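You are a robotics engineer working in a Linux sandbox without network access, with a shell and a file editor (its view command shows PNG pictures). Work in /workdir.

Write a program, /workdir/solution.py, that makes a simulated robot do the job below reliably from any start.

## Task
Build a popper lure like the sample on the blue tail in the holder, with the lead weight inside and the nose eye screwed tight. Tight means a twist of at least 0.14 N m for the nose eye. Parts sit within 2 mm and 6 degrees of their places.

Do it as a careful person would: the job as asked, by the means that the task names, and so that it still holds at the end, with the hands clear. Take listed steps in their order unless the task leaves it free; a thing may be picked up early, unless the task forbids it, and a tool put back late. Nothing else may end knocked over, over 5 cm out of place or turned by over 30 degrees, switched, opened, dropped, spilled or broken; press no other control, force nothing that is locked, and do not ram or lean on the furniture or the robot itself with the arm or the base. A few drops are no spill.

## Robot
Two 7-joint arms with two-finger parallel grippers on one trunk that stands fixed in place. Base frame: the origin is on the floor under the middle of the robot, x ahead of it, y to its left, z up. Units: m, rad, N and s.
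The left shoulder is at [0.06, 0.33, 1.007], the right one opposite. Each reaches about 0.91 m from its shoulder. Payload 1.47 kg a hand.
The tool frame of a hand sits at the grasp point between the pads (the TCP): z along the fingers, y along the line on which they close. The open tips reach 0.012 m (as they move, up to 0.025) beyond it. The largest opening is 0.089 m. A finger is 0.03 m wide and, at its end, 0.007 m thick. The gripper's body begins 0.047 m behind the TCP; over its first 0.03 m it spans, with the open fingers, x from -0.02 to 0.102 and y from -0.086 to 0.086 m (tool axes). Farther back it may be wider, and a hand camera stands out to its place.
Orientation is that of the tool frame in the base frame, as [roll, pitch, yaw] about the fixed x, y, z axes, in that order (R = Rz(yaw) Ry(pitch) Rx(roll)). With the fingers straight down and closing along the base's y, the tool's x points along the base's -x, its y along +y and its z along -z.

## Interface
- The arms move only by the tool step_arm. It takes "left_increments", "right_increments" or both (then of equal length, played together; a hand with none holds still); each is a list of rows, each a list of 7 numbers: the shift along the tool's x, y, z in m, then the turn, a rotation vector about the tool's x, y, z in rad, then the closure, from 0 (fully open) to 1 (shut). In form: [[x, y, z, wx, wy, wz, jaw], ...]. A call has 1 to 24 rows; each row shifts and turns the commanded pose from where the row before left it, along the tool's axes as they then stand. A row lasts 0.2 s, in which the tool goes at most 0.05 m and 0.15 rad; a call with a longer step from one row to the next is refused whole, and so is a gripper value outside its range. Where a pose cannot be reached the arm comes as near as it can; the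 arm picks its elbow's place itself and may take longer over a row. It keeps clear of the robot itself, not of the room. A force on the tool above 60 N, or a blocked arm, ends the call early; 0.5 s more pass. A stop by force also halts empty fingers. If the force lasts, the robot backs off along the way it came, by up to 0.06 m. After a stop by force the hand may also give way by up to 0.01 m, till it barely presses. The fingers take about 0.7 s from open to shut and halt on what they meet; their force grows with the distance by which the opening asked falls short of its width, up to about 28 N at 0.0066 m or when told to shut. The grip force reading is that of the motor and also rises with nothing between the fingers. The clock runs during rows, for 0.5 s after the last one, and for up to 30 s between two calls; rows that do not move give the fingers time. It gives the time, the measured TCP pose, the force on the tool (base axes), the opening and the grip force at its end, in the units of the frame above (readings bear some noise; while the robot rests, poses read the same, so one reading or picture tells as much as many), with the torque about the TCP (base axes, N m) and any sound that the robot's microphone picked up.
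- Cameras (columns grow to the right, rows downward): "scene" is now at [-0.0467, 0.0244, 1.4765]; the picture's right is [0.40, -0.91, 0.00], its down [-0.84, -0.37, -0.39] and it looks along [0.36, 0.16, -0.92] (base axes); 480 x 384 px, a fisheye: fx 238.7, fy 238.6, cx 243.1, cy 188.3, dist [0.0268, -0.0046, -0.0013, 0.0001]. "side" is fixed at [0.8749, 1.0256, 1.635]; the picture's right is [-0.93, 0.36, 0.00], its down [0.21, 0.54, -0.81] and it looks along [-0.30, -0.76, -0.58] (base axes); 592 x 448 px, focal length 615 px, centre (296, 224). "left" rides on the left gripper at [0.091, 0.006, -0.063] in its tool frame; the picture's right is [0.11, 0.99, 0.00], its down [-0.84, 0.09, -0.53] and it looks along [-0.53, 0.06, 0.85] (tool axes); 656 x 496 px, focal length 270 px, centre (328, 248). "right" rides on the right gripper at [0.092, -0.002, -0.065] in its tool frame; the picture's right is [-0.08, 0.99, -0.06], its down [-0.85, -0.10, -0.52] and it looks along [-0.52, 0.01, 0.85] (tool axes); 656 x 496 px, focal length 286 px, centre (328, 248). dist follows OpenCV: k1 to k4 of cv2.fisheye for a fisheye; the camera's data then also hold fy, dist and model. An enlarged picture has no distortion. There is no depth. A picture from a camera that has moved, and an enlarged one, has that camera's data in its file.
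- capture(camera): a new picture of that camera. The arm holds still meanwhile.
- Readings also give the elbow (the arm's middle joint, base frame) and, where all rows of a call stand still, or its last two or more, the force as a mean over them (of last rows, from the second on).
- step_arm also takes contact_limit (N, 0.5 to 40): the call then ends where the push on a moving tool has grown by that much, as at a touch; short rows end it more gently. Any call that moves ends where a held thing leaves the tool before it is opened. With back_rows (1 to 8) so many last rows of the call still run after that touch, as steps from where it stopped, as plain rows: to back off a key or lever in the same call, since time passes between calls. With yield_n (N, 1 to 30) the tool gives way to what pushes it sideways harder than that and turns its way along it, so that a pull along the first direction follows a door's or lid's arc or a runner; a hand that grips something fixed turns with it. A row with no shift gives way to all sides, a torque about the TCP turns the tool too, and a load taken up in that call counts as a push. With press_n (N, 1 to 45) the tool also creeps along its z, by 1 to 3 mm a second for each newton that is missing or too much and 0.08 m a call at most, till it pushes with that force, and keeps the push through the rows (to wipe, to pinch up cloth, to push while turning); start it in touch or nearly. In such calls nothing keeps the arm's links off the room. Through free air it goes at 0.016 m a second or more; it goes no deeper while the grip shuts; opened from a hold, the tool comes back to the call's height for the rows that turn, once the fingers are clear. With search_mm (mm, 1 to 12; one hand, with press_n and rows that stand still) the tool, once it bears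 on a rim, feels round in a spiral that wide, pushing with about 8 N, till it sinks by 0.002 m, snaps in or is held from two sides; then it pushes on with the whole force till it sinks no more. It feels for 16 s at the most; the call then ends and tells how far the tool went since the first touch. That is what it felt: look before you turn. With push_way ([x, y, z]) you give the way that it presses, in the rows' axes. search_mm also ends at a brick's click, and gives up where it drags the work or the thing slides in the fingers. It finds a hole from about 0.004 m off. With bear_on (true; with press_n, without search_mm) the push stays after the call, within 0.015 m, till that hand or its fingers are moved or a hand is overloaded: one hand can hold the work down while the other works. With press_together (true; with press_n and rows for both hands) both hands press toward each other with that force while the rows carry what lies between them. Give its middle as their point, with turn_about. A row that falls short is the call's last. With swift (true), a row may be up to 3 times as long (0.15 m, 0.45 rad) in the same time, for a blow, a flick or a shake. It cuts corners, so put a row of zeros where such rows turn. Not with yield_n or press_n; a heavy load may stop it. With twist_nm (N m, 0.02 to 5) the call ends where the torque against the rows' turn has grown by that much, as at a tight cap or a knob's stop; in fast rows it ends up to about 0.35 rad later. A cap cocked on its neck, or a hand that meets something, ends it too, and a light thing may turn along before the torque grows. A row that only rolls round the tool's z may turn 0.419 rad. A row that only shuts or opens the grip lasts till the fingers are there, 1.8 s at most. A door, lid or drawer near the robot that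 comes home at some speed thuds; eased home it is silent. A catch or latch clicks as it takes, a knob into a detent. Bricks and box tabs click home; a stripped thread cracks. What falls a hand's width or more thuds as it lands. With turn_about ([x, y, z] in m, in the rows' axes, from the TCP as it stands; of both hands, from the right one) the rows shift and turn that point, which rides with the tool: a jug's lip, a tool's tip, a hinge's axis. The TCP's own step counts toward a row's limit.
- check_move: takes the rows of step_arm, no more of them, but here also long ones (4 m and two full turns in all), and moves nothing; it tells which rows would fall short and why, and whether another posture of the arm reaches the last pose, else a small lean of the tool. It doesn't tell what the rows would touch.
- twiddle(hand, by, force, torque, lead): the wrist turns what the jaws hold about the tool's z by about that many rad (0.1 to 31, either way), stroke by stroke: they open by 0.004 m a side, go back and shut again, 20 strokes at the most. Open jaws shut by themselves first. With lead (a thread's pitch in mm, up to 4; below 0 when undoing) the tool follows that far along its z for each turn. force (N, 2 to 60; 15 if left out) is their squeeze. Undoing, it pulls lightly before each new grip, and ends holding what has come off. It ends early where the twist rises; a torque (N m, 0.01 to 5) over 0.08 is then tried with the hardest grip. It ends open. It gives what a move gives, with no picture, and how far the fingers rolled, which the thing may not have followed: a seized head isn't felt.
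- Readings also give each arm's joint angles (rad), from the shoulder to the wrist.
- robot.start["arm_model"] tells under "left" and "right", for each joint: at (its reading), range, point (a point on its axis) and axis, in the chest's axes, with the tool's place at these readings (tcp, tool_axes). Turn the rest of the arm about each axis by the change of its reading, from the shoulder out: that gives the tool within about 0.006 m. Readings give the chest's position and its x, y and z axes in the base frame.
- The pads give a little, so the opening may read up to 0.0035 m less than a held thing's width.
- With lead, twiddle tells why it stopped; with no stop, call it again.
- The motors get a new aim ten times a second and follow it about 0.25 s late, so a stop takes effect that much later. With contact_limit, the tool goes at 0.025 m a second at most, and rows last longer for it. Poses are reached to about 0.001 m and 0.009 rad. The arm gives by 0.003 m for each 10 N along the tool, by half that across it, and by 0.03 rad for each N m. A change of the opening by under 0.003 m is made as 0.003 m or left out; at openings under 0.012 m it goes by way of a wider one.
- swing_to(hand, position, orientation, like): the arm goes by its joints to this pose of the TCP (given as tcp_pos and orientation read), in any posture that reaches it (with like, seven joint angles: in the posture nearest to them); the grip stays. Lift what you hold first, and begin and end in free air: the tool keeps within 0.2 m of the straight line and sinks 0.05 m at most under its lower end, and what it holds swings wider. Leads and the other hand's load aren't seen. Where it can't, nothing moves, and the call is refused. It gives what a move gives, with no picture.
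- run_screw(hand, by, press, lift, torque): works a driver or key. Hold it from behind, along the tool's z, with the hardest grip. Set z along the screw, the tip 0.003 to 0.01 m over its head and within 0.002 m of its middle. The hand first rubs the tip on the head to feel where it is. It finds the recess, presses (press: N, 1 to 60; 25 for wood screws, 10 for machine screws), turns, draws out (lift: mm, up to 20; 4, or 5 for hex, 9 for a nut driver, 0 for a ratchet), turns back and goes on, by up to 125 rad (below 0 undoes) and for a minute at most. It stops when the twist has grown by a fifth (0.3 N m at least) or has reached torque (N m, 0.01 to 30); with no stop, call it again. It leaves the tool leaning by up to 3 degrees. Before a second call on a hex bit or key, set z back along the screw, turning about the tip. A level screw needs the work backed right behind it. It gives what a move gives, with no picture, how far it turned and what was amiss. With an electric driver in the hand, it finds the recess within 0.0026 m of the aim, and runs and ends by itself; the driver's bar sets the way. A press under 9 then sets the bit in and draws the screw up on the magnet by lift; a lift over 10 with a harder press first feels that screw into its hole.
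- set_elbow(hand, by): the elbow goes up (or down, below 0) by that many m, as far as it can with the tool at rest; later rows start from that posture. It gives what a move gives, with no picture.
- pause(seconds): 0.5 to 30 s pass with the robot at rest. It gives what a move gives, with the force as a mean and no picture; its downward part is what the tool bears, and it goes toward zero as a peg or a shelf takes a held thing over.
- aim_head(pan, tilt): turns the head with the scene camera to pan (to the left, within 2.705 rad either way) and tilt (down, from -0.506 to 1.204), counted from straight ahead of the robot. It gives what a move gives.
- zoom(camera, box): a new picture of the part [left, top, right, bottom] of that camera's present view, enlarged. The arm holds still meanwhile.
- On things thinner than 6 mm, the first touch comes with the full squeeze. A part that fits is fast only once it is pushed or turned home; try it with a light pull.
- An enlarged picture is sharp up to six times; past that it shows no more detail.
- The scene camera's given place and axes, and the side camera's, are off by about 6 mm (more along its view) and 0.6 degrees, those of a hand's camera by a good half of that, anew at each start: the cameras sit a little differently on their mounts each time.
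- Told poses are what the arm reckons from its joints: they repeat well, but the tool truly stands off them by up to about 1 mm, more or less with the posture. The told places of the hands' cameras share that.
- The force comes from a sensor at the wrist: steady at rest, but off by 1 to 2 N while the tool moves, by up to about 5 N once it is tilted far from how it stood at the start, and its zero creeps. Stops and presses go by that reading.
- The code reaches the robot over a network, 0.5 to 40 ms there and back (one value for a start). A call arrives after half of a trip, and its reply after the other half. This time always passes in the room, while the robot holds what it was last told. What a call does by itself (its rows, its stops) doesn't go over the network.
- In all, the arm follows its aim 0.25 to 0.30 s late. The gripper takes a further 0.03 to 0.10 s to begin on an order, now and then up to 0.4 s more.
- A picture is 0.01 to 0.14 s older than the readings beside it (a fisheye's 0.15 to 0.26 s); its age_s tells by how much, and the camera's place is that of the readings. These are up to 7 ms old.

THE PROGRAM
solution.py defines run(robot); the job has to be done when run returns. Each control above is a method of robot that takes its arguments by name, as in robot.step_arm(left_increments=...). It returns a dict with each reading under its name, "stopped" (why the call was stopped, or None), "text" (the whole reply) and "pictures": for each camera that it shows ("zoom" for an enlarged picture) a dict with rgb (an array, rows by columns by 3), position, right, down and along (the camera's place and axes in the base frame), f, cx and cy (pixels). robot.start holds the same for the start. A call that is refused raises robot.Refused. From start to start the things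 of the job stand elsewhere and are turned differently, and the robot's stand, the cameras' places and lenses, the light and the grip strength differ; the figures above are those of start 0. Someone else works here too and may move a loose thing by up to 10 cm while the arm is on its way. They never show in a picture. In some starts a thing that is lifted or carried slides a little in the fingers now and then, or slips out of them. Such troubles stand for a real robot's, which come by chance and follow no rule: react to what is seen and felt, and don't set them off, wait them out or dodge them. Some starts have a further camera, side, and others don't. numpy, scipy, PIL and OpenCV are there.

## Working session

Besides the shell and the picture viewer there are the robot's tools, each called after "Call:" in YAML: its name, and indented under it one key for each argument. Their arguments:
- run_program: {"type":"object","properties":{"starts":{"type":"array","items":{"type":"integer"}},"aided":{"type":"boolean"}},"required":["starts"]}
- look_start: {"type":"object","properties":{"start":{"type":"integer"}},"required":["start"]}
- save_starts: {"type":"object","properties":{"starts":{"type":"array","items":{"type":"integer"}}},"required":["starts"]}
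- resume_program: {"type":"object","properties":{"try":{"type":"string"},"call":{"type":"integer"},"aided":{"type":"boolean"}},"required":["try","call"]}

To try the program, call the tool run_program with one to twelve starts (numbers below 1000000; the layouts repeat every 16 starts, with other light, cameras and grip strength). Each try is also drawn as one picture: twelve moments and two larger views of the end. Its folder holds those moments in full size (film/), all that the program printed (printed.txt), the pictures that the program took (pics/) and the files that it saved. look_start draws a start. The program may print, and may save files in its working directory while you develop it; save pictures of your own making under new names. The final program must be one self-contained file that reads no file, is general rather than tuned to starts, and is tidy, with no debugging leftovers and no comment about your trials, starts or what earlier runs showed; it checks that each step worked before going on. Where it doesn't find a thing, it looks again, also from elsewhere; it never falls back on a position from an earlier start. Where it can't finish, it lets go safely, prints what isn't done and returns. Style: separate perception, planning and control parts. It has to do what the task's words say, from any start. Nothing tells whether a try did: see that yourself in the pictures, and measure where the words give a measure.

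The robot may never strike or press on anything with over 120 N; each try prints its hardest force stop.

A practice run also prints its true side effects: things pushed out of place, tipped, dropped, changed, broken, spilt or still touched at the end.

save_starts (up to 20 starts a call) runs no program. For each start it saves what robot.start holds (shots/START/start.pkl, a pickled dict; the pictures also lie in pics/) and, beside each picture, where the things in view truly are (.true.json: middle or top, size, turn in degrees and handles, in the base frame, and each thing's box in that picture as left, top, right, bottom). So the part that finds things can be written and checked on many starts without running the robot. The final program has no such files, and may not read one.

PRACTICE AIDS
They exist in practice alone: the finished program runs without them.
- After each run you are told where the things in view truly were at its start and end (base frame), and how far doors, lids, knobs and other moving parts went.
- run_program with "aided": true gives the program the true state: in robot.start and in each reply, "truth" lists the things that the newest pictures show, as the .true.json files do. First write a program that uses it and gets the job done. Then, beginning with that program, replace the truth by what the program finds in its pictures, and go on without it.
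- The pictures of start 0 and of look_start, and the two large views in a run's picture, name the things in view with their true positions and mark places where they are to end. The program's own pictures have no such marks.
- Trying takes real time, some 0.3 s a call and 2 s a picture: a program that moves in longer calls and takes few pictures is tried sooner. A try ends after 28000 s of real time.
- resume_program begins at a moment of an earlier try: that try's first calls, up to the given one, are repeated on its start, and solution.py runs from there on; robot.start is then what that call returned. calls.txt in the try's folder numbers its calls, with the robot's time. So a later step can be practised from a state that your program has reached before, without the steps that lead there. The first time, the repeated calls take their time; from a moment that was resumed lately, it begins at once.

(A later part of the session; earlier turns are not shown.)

View /workdir/tmp/a.png

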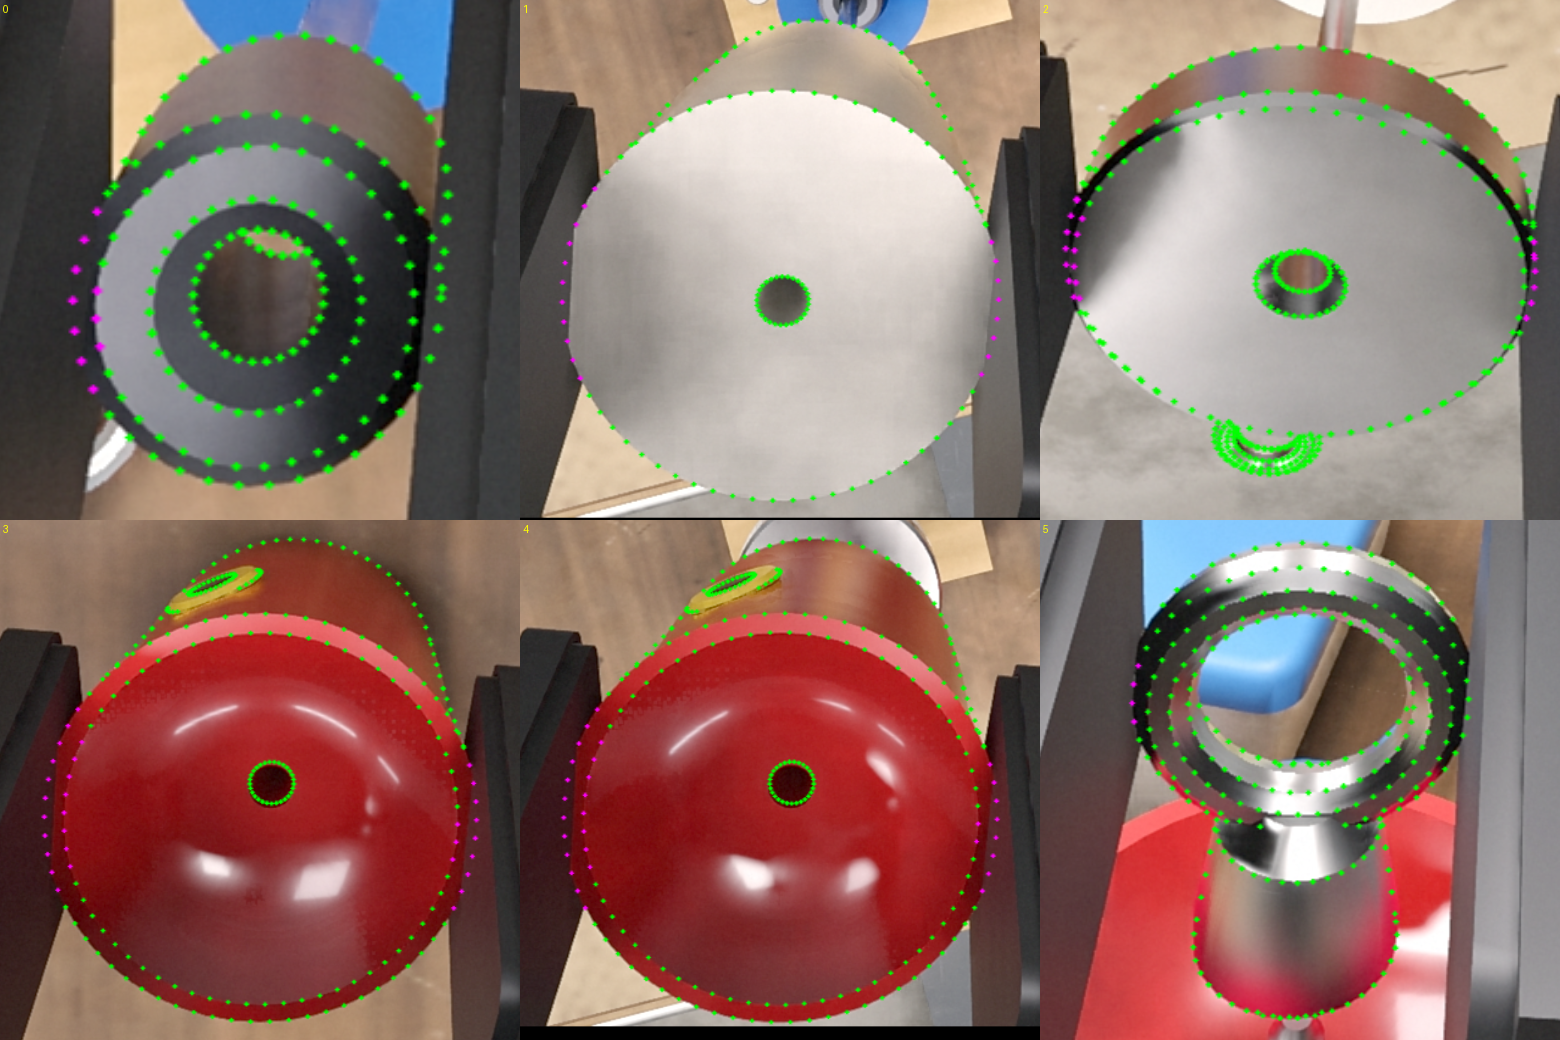

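```bash
cd /workdir && ls && wc -l src/*.py
```

```text
__pycache__
build.sh
devhook.py
dump.py
dv.py
e1.py
e2.py
e3.py
kin.py
lg.sh
lib0.py
mont.py
pics
runs
shots
solution.py
src
start0
tmp
v1.py
v2.py
v3.py
v4.py
v5.py
v6.py
v7.py
v8.py
v9.py
x1.py
x2.py
x3.py
x4.py
x5.py
xg.py
xs.py
   93 src/p0_geometry.py
  202 src/p1_shapes.py
  140 src/p2_vision.py
  128 src/p3_scene.py
  103 src/p4_kinematics.py
  114 src/p6_control.py
  780 total
```

```bash
cd /workdir && cat src/p0_geometry.py src/p1_shapes.py
```

```text
"""Builds the popper lure on the tail that stands in the holder."""

from copy import copy
from dataclasses import dataclass
from itertools import islice, product

import cv2
import numpy as np
from scipy.optimize import least_squares
from scipy.spatial.transform import Rotation

MM = 0.001
DEG = np.pi / 180
UP = np.array([0.0, 0.0, 1.0])
LEVEL = np.array([1.0, 1.0, 0.0])


# =============================================================================
# Geometry
# =============================================================================

def rotation(vector):
    return cv2.Rodrigues(np.asarray(vector, float))[0]


def rotation_vector(matrix):
    return Rotation.from_matrix(matrix).as_rotvec()


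def tilted(yaw, tilt):
    return rotation(yaw * UP) @ rotation([tilt, 0, 0])


def unit(vector):
    return vector / (np.linalg.norm(vector, axis=-1, keepdims=True) + 1e-12)


def wrap(angle, period=2 * np.pi):
    return (angle + period / 2) % period - period / 2


def heading(vector):
    return np.arctan2(vector[1], vector[0])


def angle_between(a, b):
    return np.arctan2(np.linalg.norm(np.cross(a, b)), a @ b)


def shortest_turn(a, b):
    """The rotation vector that takes direction a to direction b."""
    return unit(np.cross(a, b)) * angle_between(a, b)


class Pose:
    """A rigid placement: rotation matrix R and position p."""

    def __init__(self, p=(0, 0, 0), R=np.eye(3)):
        self.p = np.array(p, float)
        self.R = np.array(R, float)

    def __mul__(self, other):
        return Pose(self(other.p), self.R @ other.R)

    def __call__(self, points):
        return np.asarray(points) @ self.R.T + self.p

    def inverse(self):
        return Pose(-self.R.T @ self.p, self.R.T)

    def shifted(self, by):
        return Pose(self.p + by, self.R)

    def at_height(self, z):
        return Pose([self.p[0], self.p[1], z], self.R)

    def turned(self, vector, about):
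        turn = rotation(vector)
        return Pose(about + turn @ (self.p - about), turn @ self.R)

    def spun(self, angle):
        """Turned about its own z axis."""
        return Pose(self.p, self.R @ rotation(angle * UP))

    @property
    def axis(self):
        return self.R[:, 2]

    @property
    def yaw(self):
        return heading(self.R[:, 0])


# =============================================================================
# Shapes of the things
# =============================================================================

CLOUD_STEP = 4 * MM


def circle(radius, z, count):
    a = np.linspace(0, 2 * np.pi, count, endpoint=False)
    return np.c_[radius * np.cos(a), radius * np.sin(a), np.full(count, z)]


def box_corners(box):
    return np.stack(np.meshgrid(*box.T), axis=-1).reshape(-1, 3)


def box_cloud(box):
    ticks = [np.linspace(low, high, int((high - low) / (1.5 * CLOUD_STEP)) + 2) for low, high in box.T]
    points = np.stack(np.meshgrid(*ticks), axis=-1).reshape(-1, 3)
    return points[np.any((points == box[0]) | (points == box[1]), axis=1)]


class Lathe:
    """A solid of revolution, given by its section as (radius, height) corners in mm.

    `rims` lists the corners that show as circles, `flanks` the sides that show in silhouette.
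    """

    CELL = 0.05 * MM

    def __init__(self, section, rims, flanks=(), place=Pose()):
        self.section = np.array(section, float) * MM
        self.rims, self.flanks, self.place = rims, flanks, place
        self.corner = np.array([0.0, self.section[:, 1].min() - MM])
        cells = np.round((self.section - self.corner) / self.CELL).astype(np.int32)
        solid = np.zeros(cells.max(0)[::-1] + 20, np.uint8)
        self.solid = cv2.erode(cv2.fillPoly(solid, [cells], 1), np.ones((5, 5))) > 0

    def contains(self, points):
        local = self.place.inverse()(points)
        col = np.hypot(local[..., 0], local[..., 1]) / self.CELL
        row = (local[..., 2] - self.corner[1]) / self.CELL
        rows, cols = self.solid.shape
        return self.solid[np.clip(row, 0, rows - 1).astype(int), np.clip(col, 0, cols - 1).astype(int)]

    def cloud(self):
        """Points all over the surface."""
        for a, b in zip(self.section, np.roll(self.section, -1, 0)):
            for radius, z in np.linspace(a, b, int(np.linalg.norm(b - a) / CLOUD_STEP) + 1, endpoint=False):
                yield self.place(circle(radius, z, int(2 * np.pi * radius / CLOUD_STEP) // 4 * 4 + 4))

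    def curves(self, eye):
        """Points and tangents of the curves that may show from `eye`."""
        eye = self.place.inverse()(eye)
        for radius, z in self.section[list(self.rims)]:
            points = circle(radius, z, int(24 + 2000 * radius))
            yield self.place(points), unit(np.cross(UP, points)) @ self.place.R.T
        for i in self.flanks:
            (r0, z0), (r1, z1) = self.section[i:i + 2]
            cosine = (r0 + (r1 - r0) / (z1 - z0) * (eye[2] - z0)) / (np.hypot(*eye[:2]) + 1e-9)
            if abs(cosine) > 0.95:
                continue
            for a in heading(eye) + np.array([-1, 1]) * np.arccos(cosine):
                low = np.array([r0 * np.cos(a), r0 * np.sin(a), z0])
                run = np.array([r1 * np.cos(a), r1 * np.sin(a), z1]) - low
                count = int(np.linalg.norm(np.cross(run, unit(eye - low))) / (1.2 * MM))
                along = (np.arange(count)[:, None] + 0.5) / max(count, 1)
                yield self.place(low + along * run), np.tile(self.place.R @ unit(run), (count, 1))


class Shape:
    """A thing made of solids of revolution."""

    RAY = np.geomspace(0.3 * MM, 110 * MM, 36)[:, None]

    def __init__(self, *lathes):
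        self.lathes = lathes
        self.cloud = np.concatenate([points for lathe in lathes for points in lathe.cloud()])

    def hides(self, points, eye):
        rays = points[:, None] + unit(eye - points)[:, None] * self.RAY
        return np.any([lathe.contains(rays).any(1) for lathe in self.lathes], axis=0)

    def outline(self, eye):
        """Points and tangents of the edges that show from `eye`, in the thing's frame."""
        curves = [curve for lathe in self.lathes for curve in lathe.curves(eye)]
        points, tangents = (np.concatenate(column) for column in zip(*curves))
        seen = ~self.hides(points, eye)
        return points[seen], tangents[seen]


def ring(radius, tube, place):
    """A ring of ten-sided wire."""
    a = np.arange(10) * np.pi / 5
    return Lathe(np.c_[radius + tube * np.cos(a), tube * np.sin(a)], [1, 2, 3, 4, 6, 7, 8, 9], place=place)


def bead(radius, height):
    """A bevelled cylinder with a countersunk bore."""
    lower = [(2.5, 1.5), (4, 0), (radius - 1, 0), (radius, 1)]
    return Lathe(lower + [(r, height - z) for r, z in lower[::-1]], range(8), [3])


def painted_eye(side):
    place = Pose([0, side * 21 * MM, PAINTED_EYE_HEIGHT], rotation([-side * np.pi / 2, 0, 0]))
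    return Lathe([(0, -1), (6, -1), (6, 0.5), (5, 1.3), (3, 1.3), (0, 1.3)], [2, 4], place=place)


def disc(radius, place=Pose()):
    return Lathe([(0, -1), (radius - 0.5, -1), (radius, 0), (0, 0)], [2], place=place)


@dataclass(frozen=True, eq=False)
class Part:
    """A loose part. Its frame has z along the wire, from the face that goes down."""

    name: str
    shape: Shape
    width: float            # between the fingers
    height: float
    seat: float             # height of its place over the top of the tail
    tilts: tuple            # of its axis, in degrees, in each way that it can rest; the usual one first
    grip: float             # height of the point that is taken between the pads
    overlap: float          # how far below that point the pads may reach
    pad_offset: float = 0   # where that point should be across the pads
    lean: float = 25        # the best lean of the tool, in degrees
    period: float = 0       # the turn about the wire after which it looks the same; 0 if it is round

    @property
    def middle(self):
        return self.height / 2 * UP

    def resting(self, axes, spot):
        """Its pose when it lies on a spot of the table with these axes."""
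        return Pose(spot - axes @ self.middle, axes).at_height(spot[2] - (self.shape.cloud @ axes[2]).min())


WIRE_LENGTH = 100 * MM
TAIL_HEIGHT = 73 * MM
SAMPLE_HEIGHT = 29.5 * MM
THREAD_START = 96 * MM
PAINTED_EYE_HEIGHT = 28 * MM
HOLDER_BOX = np.array([[-37, -25, -73], [37, 25, -37]]) * MM
SAMPLE_BOX = np.array([[-33, -30, -85], [33, 24, 132]]) * MM

HOOK_RING = ring(4.3, 1.2, Pose([25.5 * MM, 0, 4 * MM]))
BODY_BARREL = Lathe([(7.5, 0), (17.5, 0), (19.8, 22.5), (21, 45), (2.5, 45), (2.5, 10), (7.5, 10)],
                    [0, 1, 3, 4], [1, 2])
HEAD_CUP = Lathe([(2.5, 0), (21, 0), (21.5, 25), (22.5, 48), (20.5, 48), (15, 42), (9, 39), (2.5, 38)],
                 [0, 1, 3, 4, 7], [1, 2])
NOSE_NUT = Lathe([(0, 0), (2.3, 0), (6.2, 0), (7, 0.8), (5.5, 11), (2.5, 13), (0, 13)], [1, 2, 3, 4], [3])
NOSE_RING = ring(9, 2.2, Pose([0, 0, 21.8 * MM], rotation([np.pi / 2, 0, 0])))
TAIL_CONE = Lathe([(0, -37), (12.5, -37), (17.5, 0), (8.3, 0), (7.5, -1), (7.5, -11), (0, -11)], [2, 3])

WEIGHT = Part("lead weight", Shape(bead(7, 20)), 14 * MM, 20 * MM, seat=-11 * MM, tilts=(0, 90),
              grip=16 * MM, overlap=8 * MM, pad_offset=-6 * MM, lean=38)
BODY = Part("white body", Shape(BODY_BARREL), 42 * MM, 45 * MM, seat=0, tilts=(0, 87, 180),
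            grip=45 * MM, overlap=17 * MM)
COLLAR = Part("hook collar", Shape(bead(21, 8), HOOK_RING), 42 * MM, 8 * MM, seat=45 * MM, tilts=(0,),
              grip=4.5 * MM, overlap=4.5 * MM, lean=10, period=2 * np.pi)
HEAD = Part("red head", Shape(HEAD_CUP), 45 * MM, 48 * MM, seat=53 * MM, tilts=(0, 88, 180),
            grip=48 * MM, overlap=17 * MM, period=np.pi)
NOSE = Part("nose eye", Shape(NOSE_NUT, NOSE_RING), 22.4 * MM, 33 * MM, seat=91.5 * MM, tilts=(100, 0),
            grip=21.8 * MM, overlap=8 * MM, pad_offset=-8 * MM, lean=0, period=np.pi)
PARTS = (WEIGHT, BODY, COLLAR, HEAD, NOSE)
RING_THICKNESS = 4.4 * MM

TAIL = Shape(TAIL_CONE)
TAIL_RIM = Shape(disc(17.5))
TAIL_AND_SCREWS = Shape(TAIL_CONE, *[disc(3.5, Pose([x * MM, 0, -37.6 * MM])) for x in (-27, 27)])
WIRE = Shape(Lathe([(0, -100), (2, -100), (2, -12), (2, -2), (1, 0), (0, 0)], [3, 4], [2]))
WIRE_END = Shape(disc(1))
COLLAR_DISC = Shape(bead(21, 8))
PAINTED_HEAD = Shape(HEAD_CUP, painted_eye(1), painted_eye(-1))
SAMPLE = Shape(Lathe([(0, -55), (7, -55), (13.5, -27), (17.5, 0), (19.8, 22.5), (21, 45), (21, 53), (22.5, 101),
                      (0, 101)], [1, 3, 5, 6, 7], [1, 2, 3, 4, 6]))

FULL_OPENING = 0.089
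PAD_HALF_WIDTH = 16 * MM
PAD_CORNER = 4 * MM
PALM_BOXES = np.array([[[-26, -53, -90], [26, 53, -47]],
                       [[-38, -53, -280], [38, 53, -90]],
                       [[-56, -17, -127], [-30, 17, -78]],
                       [[66, -25, -107], [113, 25, -58]],
                       [[30, -12, -132], [80, 12, -85]]]) * MM


def fingertip(width):
    """How far the fingertips reach beyond the TCP at this opening."""
    return np.sqrt(0.0547 ** 2 - (0.035 - (FULL_OPENING - width) / 2) ** 2) - 0.030


def finger_boxes(width):
    """Boxes round the fingers, as pairs of corners in the tool's frame."""
    boxes = np.array([[[-16, 0, -40], [16, 7, 0]],
                      [[-9, 7, -45], [9, 14, -8]],
                      [[-14, 0, -58], [14, 28, -40]],
                      [[-14, 0, -100], [14, 53, -58]]]) * MM + [0, width / 2, fingertip(width)]
    boxes[..., 1] = np.minimum(boxes[..., 1], 0.087)
    return np.sort(np.r_[boxes, boxes * [1, -1, 1]], axis=1)
```

```bash
cd /workdir && cat src/p2_vision.py src/p3_scene.py
```

```text
# =============================================================================
# Perception
# =============================================================================

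class View:
    """A pinhole picture with its camera's pose. `mount` corrects the pose that the robot tells."""

    def __init__(self, picture, mount=Pose()):
        axes = np.array([picture["right"], picture["down"], picture["along"]]).T
        self.told = Pose(picture["position"], Rotation.from_matrix(axes).as_matrix())
        self.camera = self.told * mount
        self.f = picture["f"]
        self.centre = np.array([picture["cx"], picture["cy"]]) - 0.5
        self.rgb = picture["rgb"]
        self.size = np.array(self.rgb.shape[1::-1])
        self.smooth = cv2.GaussianBlur(self.rgb.astype(np.float32), (0, 0), 1.0)
        self.clear = np.ones(self.rgb.shape[:2], np.uint8)
        self.fields = {}

    def project(self, points):
        local = (np.asarray(points) - self.camera.p) @ self.camera.R
        return self.centre + self.f * local[..., :2] / np.maximum(local[..., 2:], 1e-3)

    def ray(self, pixel):
        return self.camera.R @ np.append((pixel - self.centre) / self.f, 1.0)

    def on_plane(self, pixel, point, normal=UP):
        ray = self.ray(pixel)
        return self.camera.p + ray * ((point - self.camera.p) @ normal) / (ray @ normal)

    def pixels_per_metre(self, point):
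        return self.f / max((point - self.camera.p) @ self.camera.axis, 1e-3)

    def without(self, clouds):
        """The same view, blind to the things that these points outline."""
        view = copy(self)
        view.clear = self.clear.copy()
        for cloud in clouds:
            hull = cv2.convexHull(np.clip(self.project(cloud), -2e4, 2e4).astype(np.int32))
            cv2.fillConvexPoly(view.clear, hull, 0)
        return view

    def shows(self, pixels):
        inside = np.all((pixels > 2) & (pixels < self.size - 3), axis=-1)
        index = np.clip(pixels, 0, self.size - 1).astype(int)
        return inside & (self.clear[index[..., 1], index[..., 0]] > 0)

    def colours(self, pixels):
        grid = np.asarray(pixels, np.float32)
        return cv2.remap(self.smooth, grid, None, cv2.INTER_LINEAR, borderMode=cv2.BORDER_REPLICATE)

    def edge_field(self, step):
        """Edge directions as vectors at twice their angle, one for each step x step pixels."""
        if step not in self.fields:
            fine = max(step // 2, 1)
            image = self.smooth if step == 1 else cv2.GaussianBlur(self.smooth, (0, 0), 0.5 * fine)
            gradient = (cv2.Sobel(image, -1, 1, 0) + 1j * cv2.Sobel(image, -1, 0, 1)) / 8
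            tensor = (gradient ** 2).mean(2)
            floor = (1.5 + 0.025 * image.mean(2)) ** 2 / fine
            field = tensor / (np.abs(tensor) + floor)
            self.fields[step] = cv2.GaussianBlur(np.dstack([field.real, field.imag]), (0, 0), 0.5 * step)
        return self.fields[step][::step, ::step] * self.clear[::step, ::step, None]

    def outline(self, shape, pose):
        """The thing's edge points in its own frame, their pixels and their normals in the picture."""
        points, tangents = shape.outline(pose.inverse()(self.camera.p))
        pixels = self.project(pose(points))
        along = unit(self.project(pose(points + 1e-5 * tangents)) - pixels)
        return points, pixels, along[:, ::-1] * [1, -1]


def slide_outline(view, shape, pose, reach, grain, normal=UP):
    """Slides the thing in a plane by up to `reach` to where its outline lies best on edges.

    Returns the score and the pose.
    """
    scale = view.pixels_per_metre(pose.p)
    step = max(int(round(grain * scale)), 1)
    span = int(reach * scale / step) + 1
    points, pixels, normals = view.outline(shape, pose)
    near = np.all(np.abs(pixels - view.size / 2) < view.size / 2 + span * step, axis=1)
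    if not near.any():
        return 0.0, pose
    cells = np.round(pixels[near] / step).astype(int)
    corner, size = cells.min(0), np.ptp(cells, axis=0) + 1
    x, y = normals[near].T
    template = np.zeros((size[1], size[0], 2), np.float32)
    np.add.at(template, tuple((cells - corner).T[::-1]), np.c_[x * x - y * y, 2 * x * y])
    window = cv2.warpAffine(view.edge_field(step), np.c_[np.eye(2), span - corner], tuple(size + 2 * span))
    _, score, _, best = cv2.minMaxLoc(cv2.matchTemplate(window, template, cv2.TM_CCORR))
    middle = pose(points.mean(0))
    found = view.on_plane(view.project(middle) + step * (np.array(best) - span), middle, normal)
    return score / len(points), pose.shifted(found - middle)


def nearest_edges(view, pixels, normals, reach):
    """Offsets along the normals to the nearest clear edge, and which points have one."""
    offsets = np.arange(-int(reach) - 3, int(reach) + 4)
    grid = pixels[:, None] + normals[:, None] * offsets[:, None]
    along = (normals[:, ::-1] * [1, -1])[:, None]
    colours = np.mean([view.colours(grid + k * along) for k in (-2, 0, 2)], axis=0)
    slope = np.linalg.norm(colours[:, 2:] - colours[:, :-2], axis=2) / 2
    left, middle, right = slope[:, :-2], slope[:, 1:-1], slope[:, 2:]
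    peak = (middle > left) & (middle >= right) & (middle > 2.5)
    merit = np.where(peak, np.sqrt(middle) * np.exp(-(offsets[2:-2] / reach) ** 2), 0)
    best = np.arange(len(pixels)), merit.argmax(1)
    bend = np.minimum(left[best] - 2 * middle[best] + right[best], -1e-6)
    found = offsets[2:-2][best[1]] + np.clip(0.5 * (left[best] - right[best]) / bend, -1, 1)
    return found, peak[best]


def fit_outline(view, shape, pose, shift, turn=0, pivot=(0, 0, 0), reach=1.2 * MM):
    """Settles the outline on the picture's edges.

    `shift` and `turn` tell by base axis how far the pose may plausibly be off, about the thing's point `pivot`.
    Returns the share of the outline that lies on edges, and the pose.
    """
    about = pose(pivot)
    scale = view.pixels_per_metre(about)

    def placed(x):
        return pose.turned(x[3:] * turn, about).shifted(x[:3] * shift)

    x = np.zeros(6)
    for shrink in (1, 1, 0.7, 0.5, 0.35, 0.25, 0.2, 0.2):
        points, pixels, normals = view.outline(shape, placed(x))
        seen = view.shows(pixels)
        if seen.sum() < max(12, 0.4 * len(seen)):
            return 0.0, pose
        points, pixels, normals = points[seen], pixels[seen], normals[seen]
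        window = np.clip(shrink * reach * scale, 2.5, 30)
        offsets, found = nearest_edges(view, pixels, normals, window)
        moved = [view.project(placed(x + 1e-3 * e)(points)) - pixels for e in np.eye(6)]
        jacobian = np.sum(np.array(moved) * normals, axis=2).T / 1e-3
        spread = 0.3 * window
        weights = found / (1 + (offsets / spread) ** 2) ** 2 / (2 * spread) ** 2
        x += np.linalg.solve(np.eye(6) + (jacobian.T * weights) @ jacobian, jacobian.T @ (weights * offsets) - x)
    return np.mean(found & (np.abs(offsets) < 1.3)), placed(x)


def best(finds):
    """The (score, pose) pair with the highest score."""
    return max(finds, key=lambda find: find[0])


def distinct(finds, count):
    """The best poses that lie apart from each other."""
    kept = []
    for _, pose in sorted(finds, key=lambda find: -find[0]):
        if all(np.linalg.norm((pose.p - other.p)[:2]) > 30 * MM for other in kept):
            kept.append(pose)
    return kept[:count]


def cell_middles(view, height, cols, rows):
    """Where the middles of a grid over the picture lie at a height, and how far each cell reaches."""
    for cell in product(range(cols), range(rows)):
        spot = view.on_plane((np.array(cell) + 0.5) * view.size / [cols, rows], height * UP)
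        yield spot, 0.55 * max(view.size / [cols, rows]) / view.pixels_per_metre(spot)


def red_and_blue(view, points):
    """The shares of the points that look red and that look blue."""
    red, green, blue = view.colours(view.project(points)[None])[0].T
    return np.mean(red > 2 * np.maximum(green, blue)), np.mean(blue > 1.12 * red + 5)


def tail_guesses(view):
    """Places where the top of the tail may be, at any height of a work bench."""
    finds = [slide_outline(view, TAIL, Pose(spot), reach, 1.2 * MM)
             for height in np.arange(0.80, 0.95, 0.015) for spot, reach in cell_middles(view, height, 3, 2)]
    return distinct([(score * (1 + red_and_blue(view, pose(TAIL.cloud))[1]), pose) for score, pose in finds], 4)


def confirm_tail(view, guess):
    """The pose of the top of the tail, if the close view shows it there."""
    sight = unit(guess.p - view.camera.p)
    _, pose = best(slide_outline(view, TAIL, guess.shifted(depth * sight), 5 * MM, 0.5 * MM)
                   for depth in np.arange(-24, 25, 6) * MM)
    support, pose = fit_outline(view, TAIL, pose, 10 * MM)
    return pose if support > 0.7 and red_and_blue(view, pose(TAIL.cloud))[1] > 0.1 else None


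def sight_wire(top_view, tip_view, tail):
    """Both ends of the wire, each as (told camera pose, place in the camera's frame), or None."""
    _, top = slide_outline(top_view, TAIL, tail, 18 * MM, 0.7 * MM)
    top_support, top = fit_outline(top_view, TAIL_RIM, top, 10 * MM, reach=1.5 * MM)
    _, tip = slide_outline(tip_view, WIRE_END, top.shifted(WIRE_LENGTH * UP), 3 * MM, 0.08 * MM)
    tip_support, tip = fit_outline(tip_view, WIRE_END, tip, 10 * MM * LEVEL, reach=0.3 * MM)
    if min(top_support, tip_support) < 0.5:
        return None
    return [(view.told, view.camera.inverse()(end.p)) for view, end in ((top_view, top), (tip_view, tip))]


def solve_mount(sightings, tail):
    """How the camera truly sits on the hand, and where the wire's tip is for that arm."""
    def misfit(x):
        mount, errors = Pose(x[:3], rotation(x[3:6])), [x[:3] / (4 * MM), x[3:6] / 0.006]
        for sighting in sightings:
            for (told, seen), point, depth_weight in zip(sighting, (x[6:9], x[9:12]), (1 / (0.3 * MM), 0)):
                due = (told * mount).inverse()(point)
                errors += [(seen[:2] * due[2] / seen[2] - due[:2]) / (0.1 * MM),
                           [(seen[2] * (1 + x[12]) - due[2]) * depth_weight]]
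        return np.concatenate(errors + [[x[12] / 0.005]])

    start = np.r_[np.zeros(6), tail.p, tail.p + WIRE_LENGTH * UP, 0]
    rough = least_squares(misfit, start, loss="soft_l1", f_scale=2, x_scale=1e-3).x
    x = least_squares(misfit, rough, loss="cauchy", f_scale=2, x_scale=1e-3).x
    return Pose(x[:3], rotation(x[3:6])), x[9:12]


def find_turn(view, shape, pose, period, reach, pivot=(0, 0, 0)):
    """Finds a thing near a place, whatever its turn about the vertical."""
    return best(slide_outline(view, shape, pose.turned(angle * UP, pose(pivot)), reach, 0.6 * MM)
                for angle in np.arange(-period / 2, period / 2 + DEG, 5 * DEG))


def holder_yaw(view, tail):
    """How clearly the holder's two screws show, and the heading of the line through them."""
    _, pose = find_turn(view, TAIL_AND_SCREWS, tail, np.pi, 3 * MM)
    support, pose = fit_outline(view, TAIL_AND_SCREWS, pose, 2 * MM, 0.1 * UP, reach=2 * MM)
    return support, pose.yaw


def find_sample(view, tail):
    spot = tail.p + (SAMPLE_HEIGHT - TAIL_HEIGHT) * UP
    _, pose = best(slide_outline(view, SAMPLE, Pose(spot, tilted(yaw, np.pi / 2)), 0.2, 2.5 * MM)
                   for yaw in np.arange(0, 360, 4) * DEG)
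    support, pose = fit_outline(view, SAMPLE, pose, 4 * MM, 0.05 * UP, reach=5 * MM)
    return pose if support > 0.7 else None


def part_guesses(views, part, tilts, table):
    """Poses in which the part may be lying on the table."""
    finds = []
    for view, tilt in product(views, tilts):
        standing = tilt % 180 == 0
        yaws = [0] if standing and part is not NOSE else range(0, 360, 15)
        grid = (4, 3) if standing and part is not NOSE else (2, 2)
        for spot, reach in cell_middles(view, table, *grid):
            shape = COLLAR_DISC if part is COLLAR else part.shape
            _, pose = best(slide_outline(view, shape, part.resting(tilted(yaw * DEG, tilt * DEG), spot), reach, MM)
                           for yaw in yaws)
            score, pose = find_turn(view, shape, pose, 10 * DEG * (len(yaws) > 1), 5 * MM, part.middle)
            if has_colour(view, part, pose):
                finds.append((score, pose))
    return distinct(finds, 3)


def has_colour(view, part, pose):
    red, blue = red_and_blue(view, pose(part.shape.cloud))
    return red > 0.3 if part is HEAD else red < 0.3


def confirm_part(view, part, guess, reach=8 * MM, turn=20 * DEG):
    """The pose of a part that rests near the guess, or None."""
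    turn *= part in (COLLAR, NOSE) or abs(guess.axis[2]) < 0.7
    _, pose = find_turn(view, part.shape, guess, turn, reach, part.middle)
    _, pose = slide_outline(view, part.shape, pose, MM, 0.3 * MM)
    support, pose = fit_outline(view, part.shape, pose, [3 * MM, 3 * MM, 0.7 * MM], 0.1 * UP * (turn > 0), part.middle)
    score, _ = slide_outline(view, part.shape, pose, 0, 0.4 * MM)
    LAST[:] = support, score, (pose.p[2] - guess.p[2]) / MM
    return pose if support > 0.45 and score > 0.25 and abs(pose.p[2] - guess.p[2]) < 4 * MM else None


LAST = []
```

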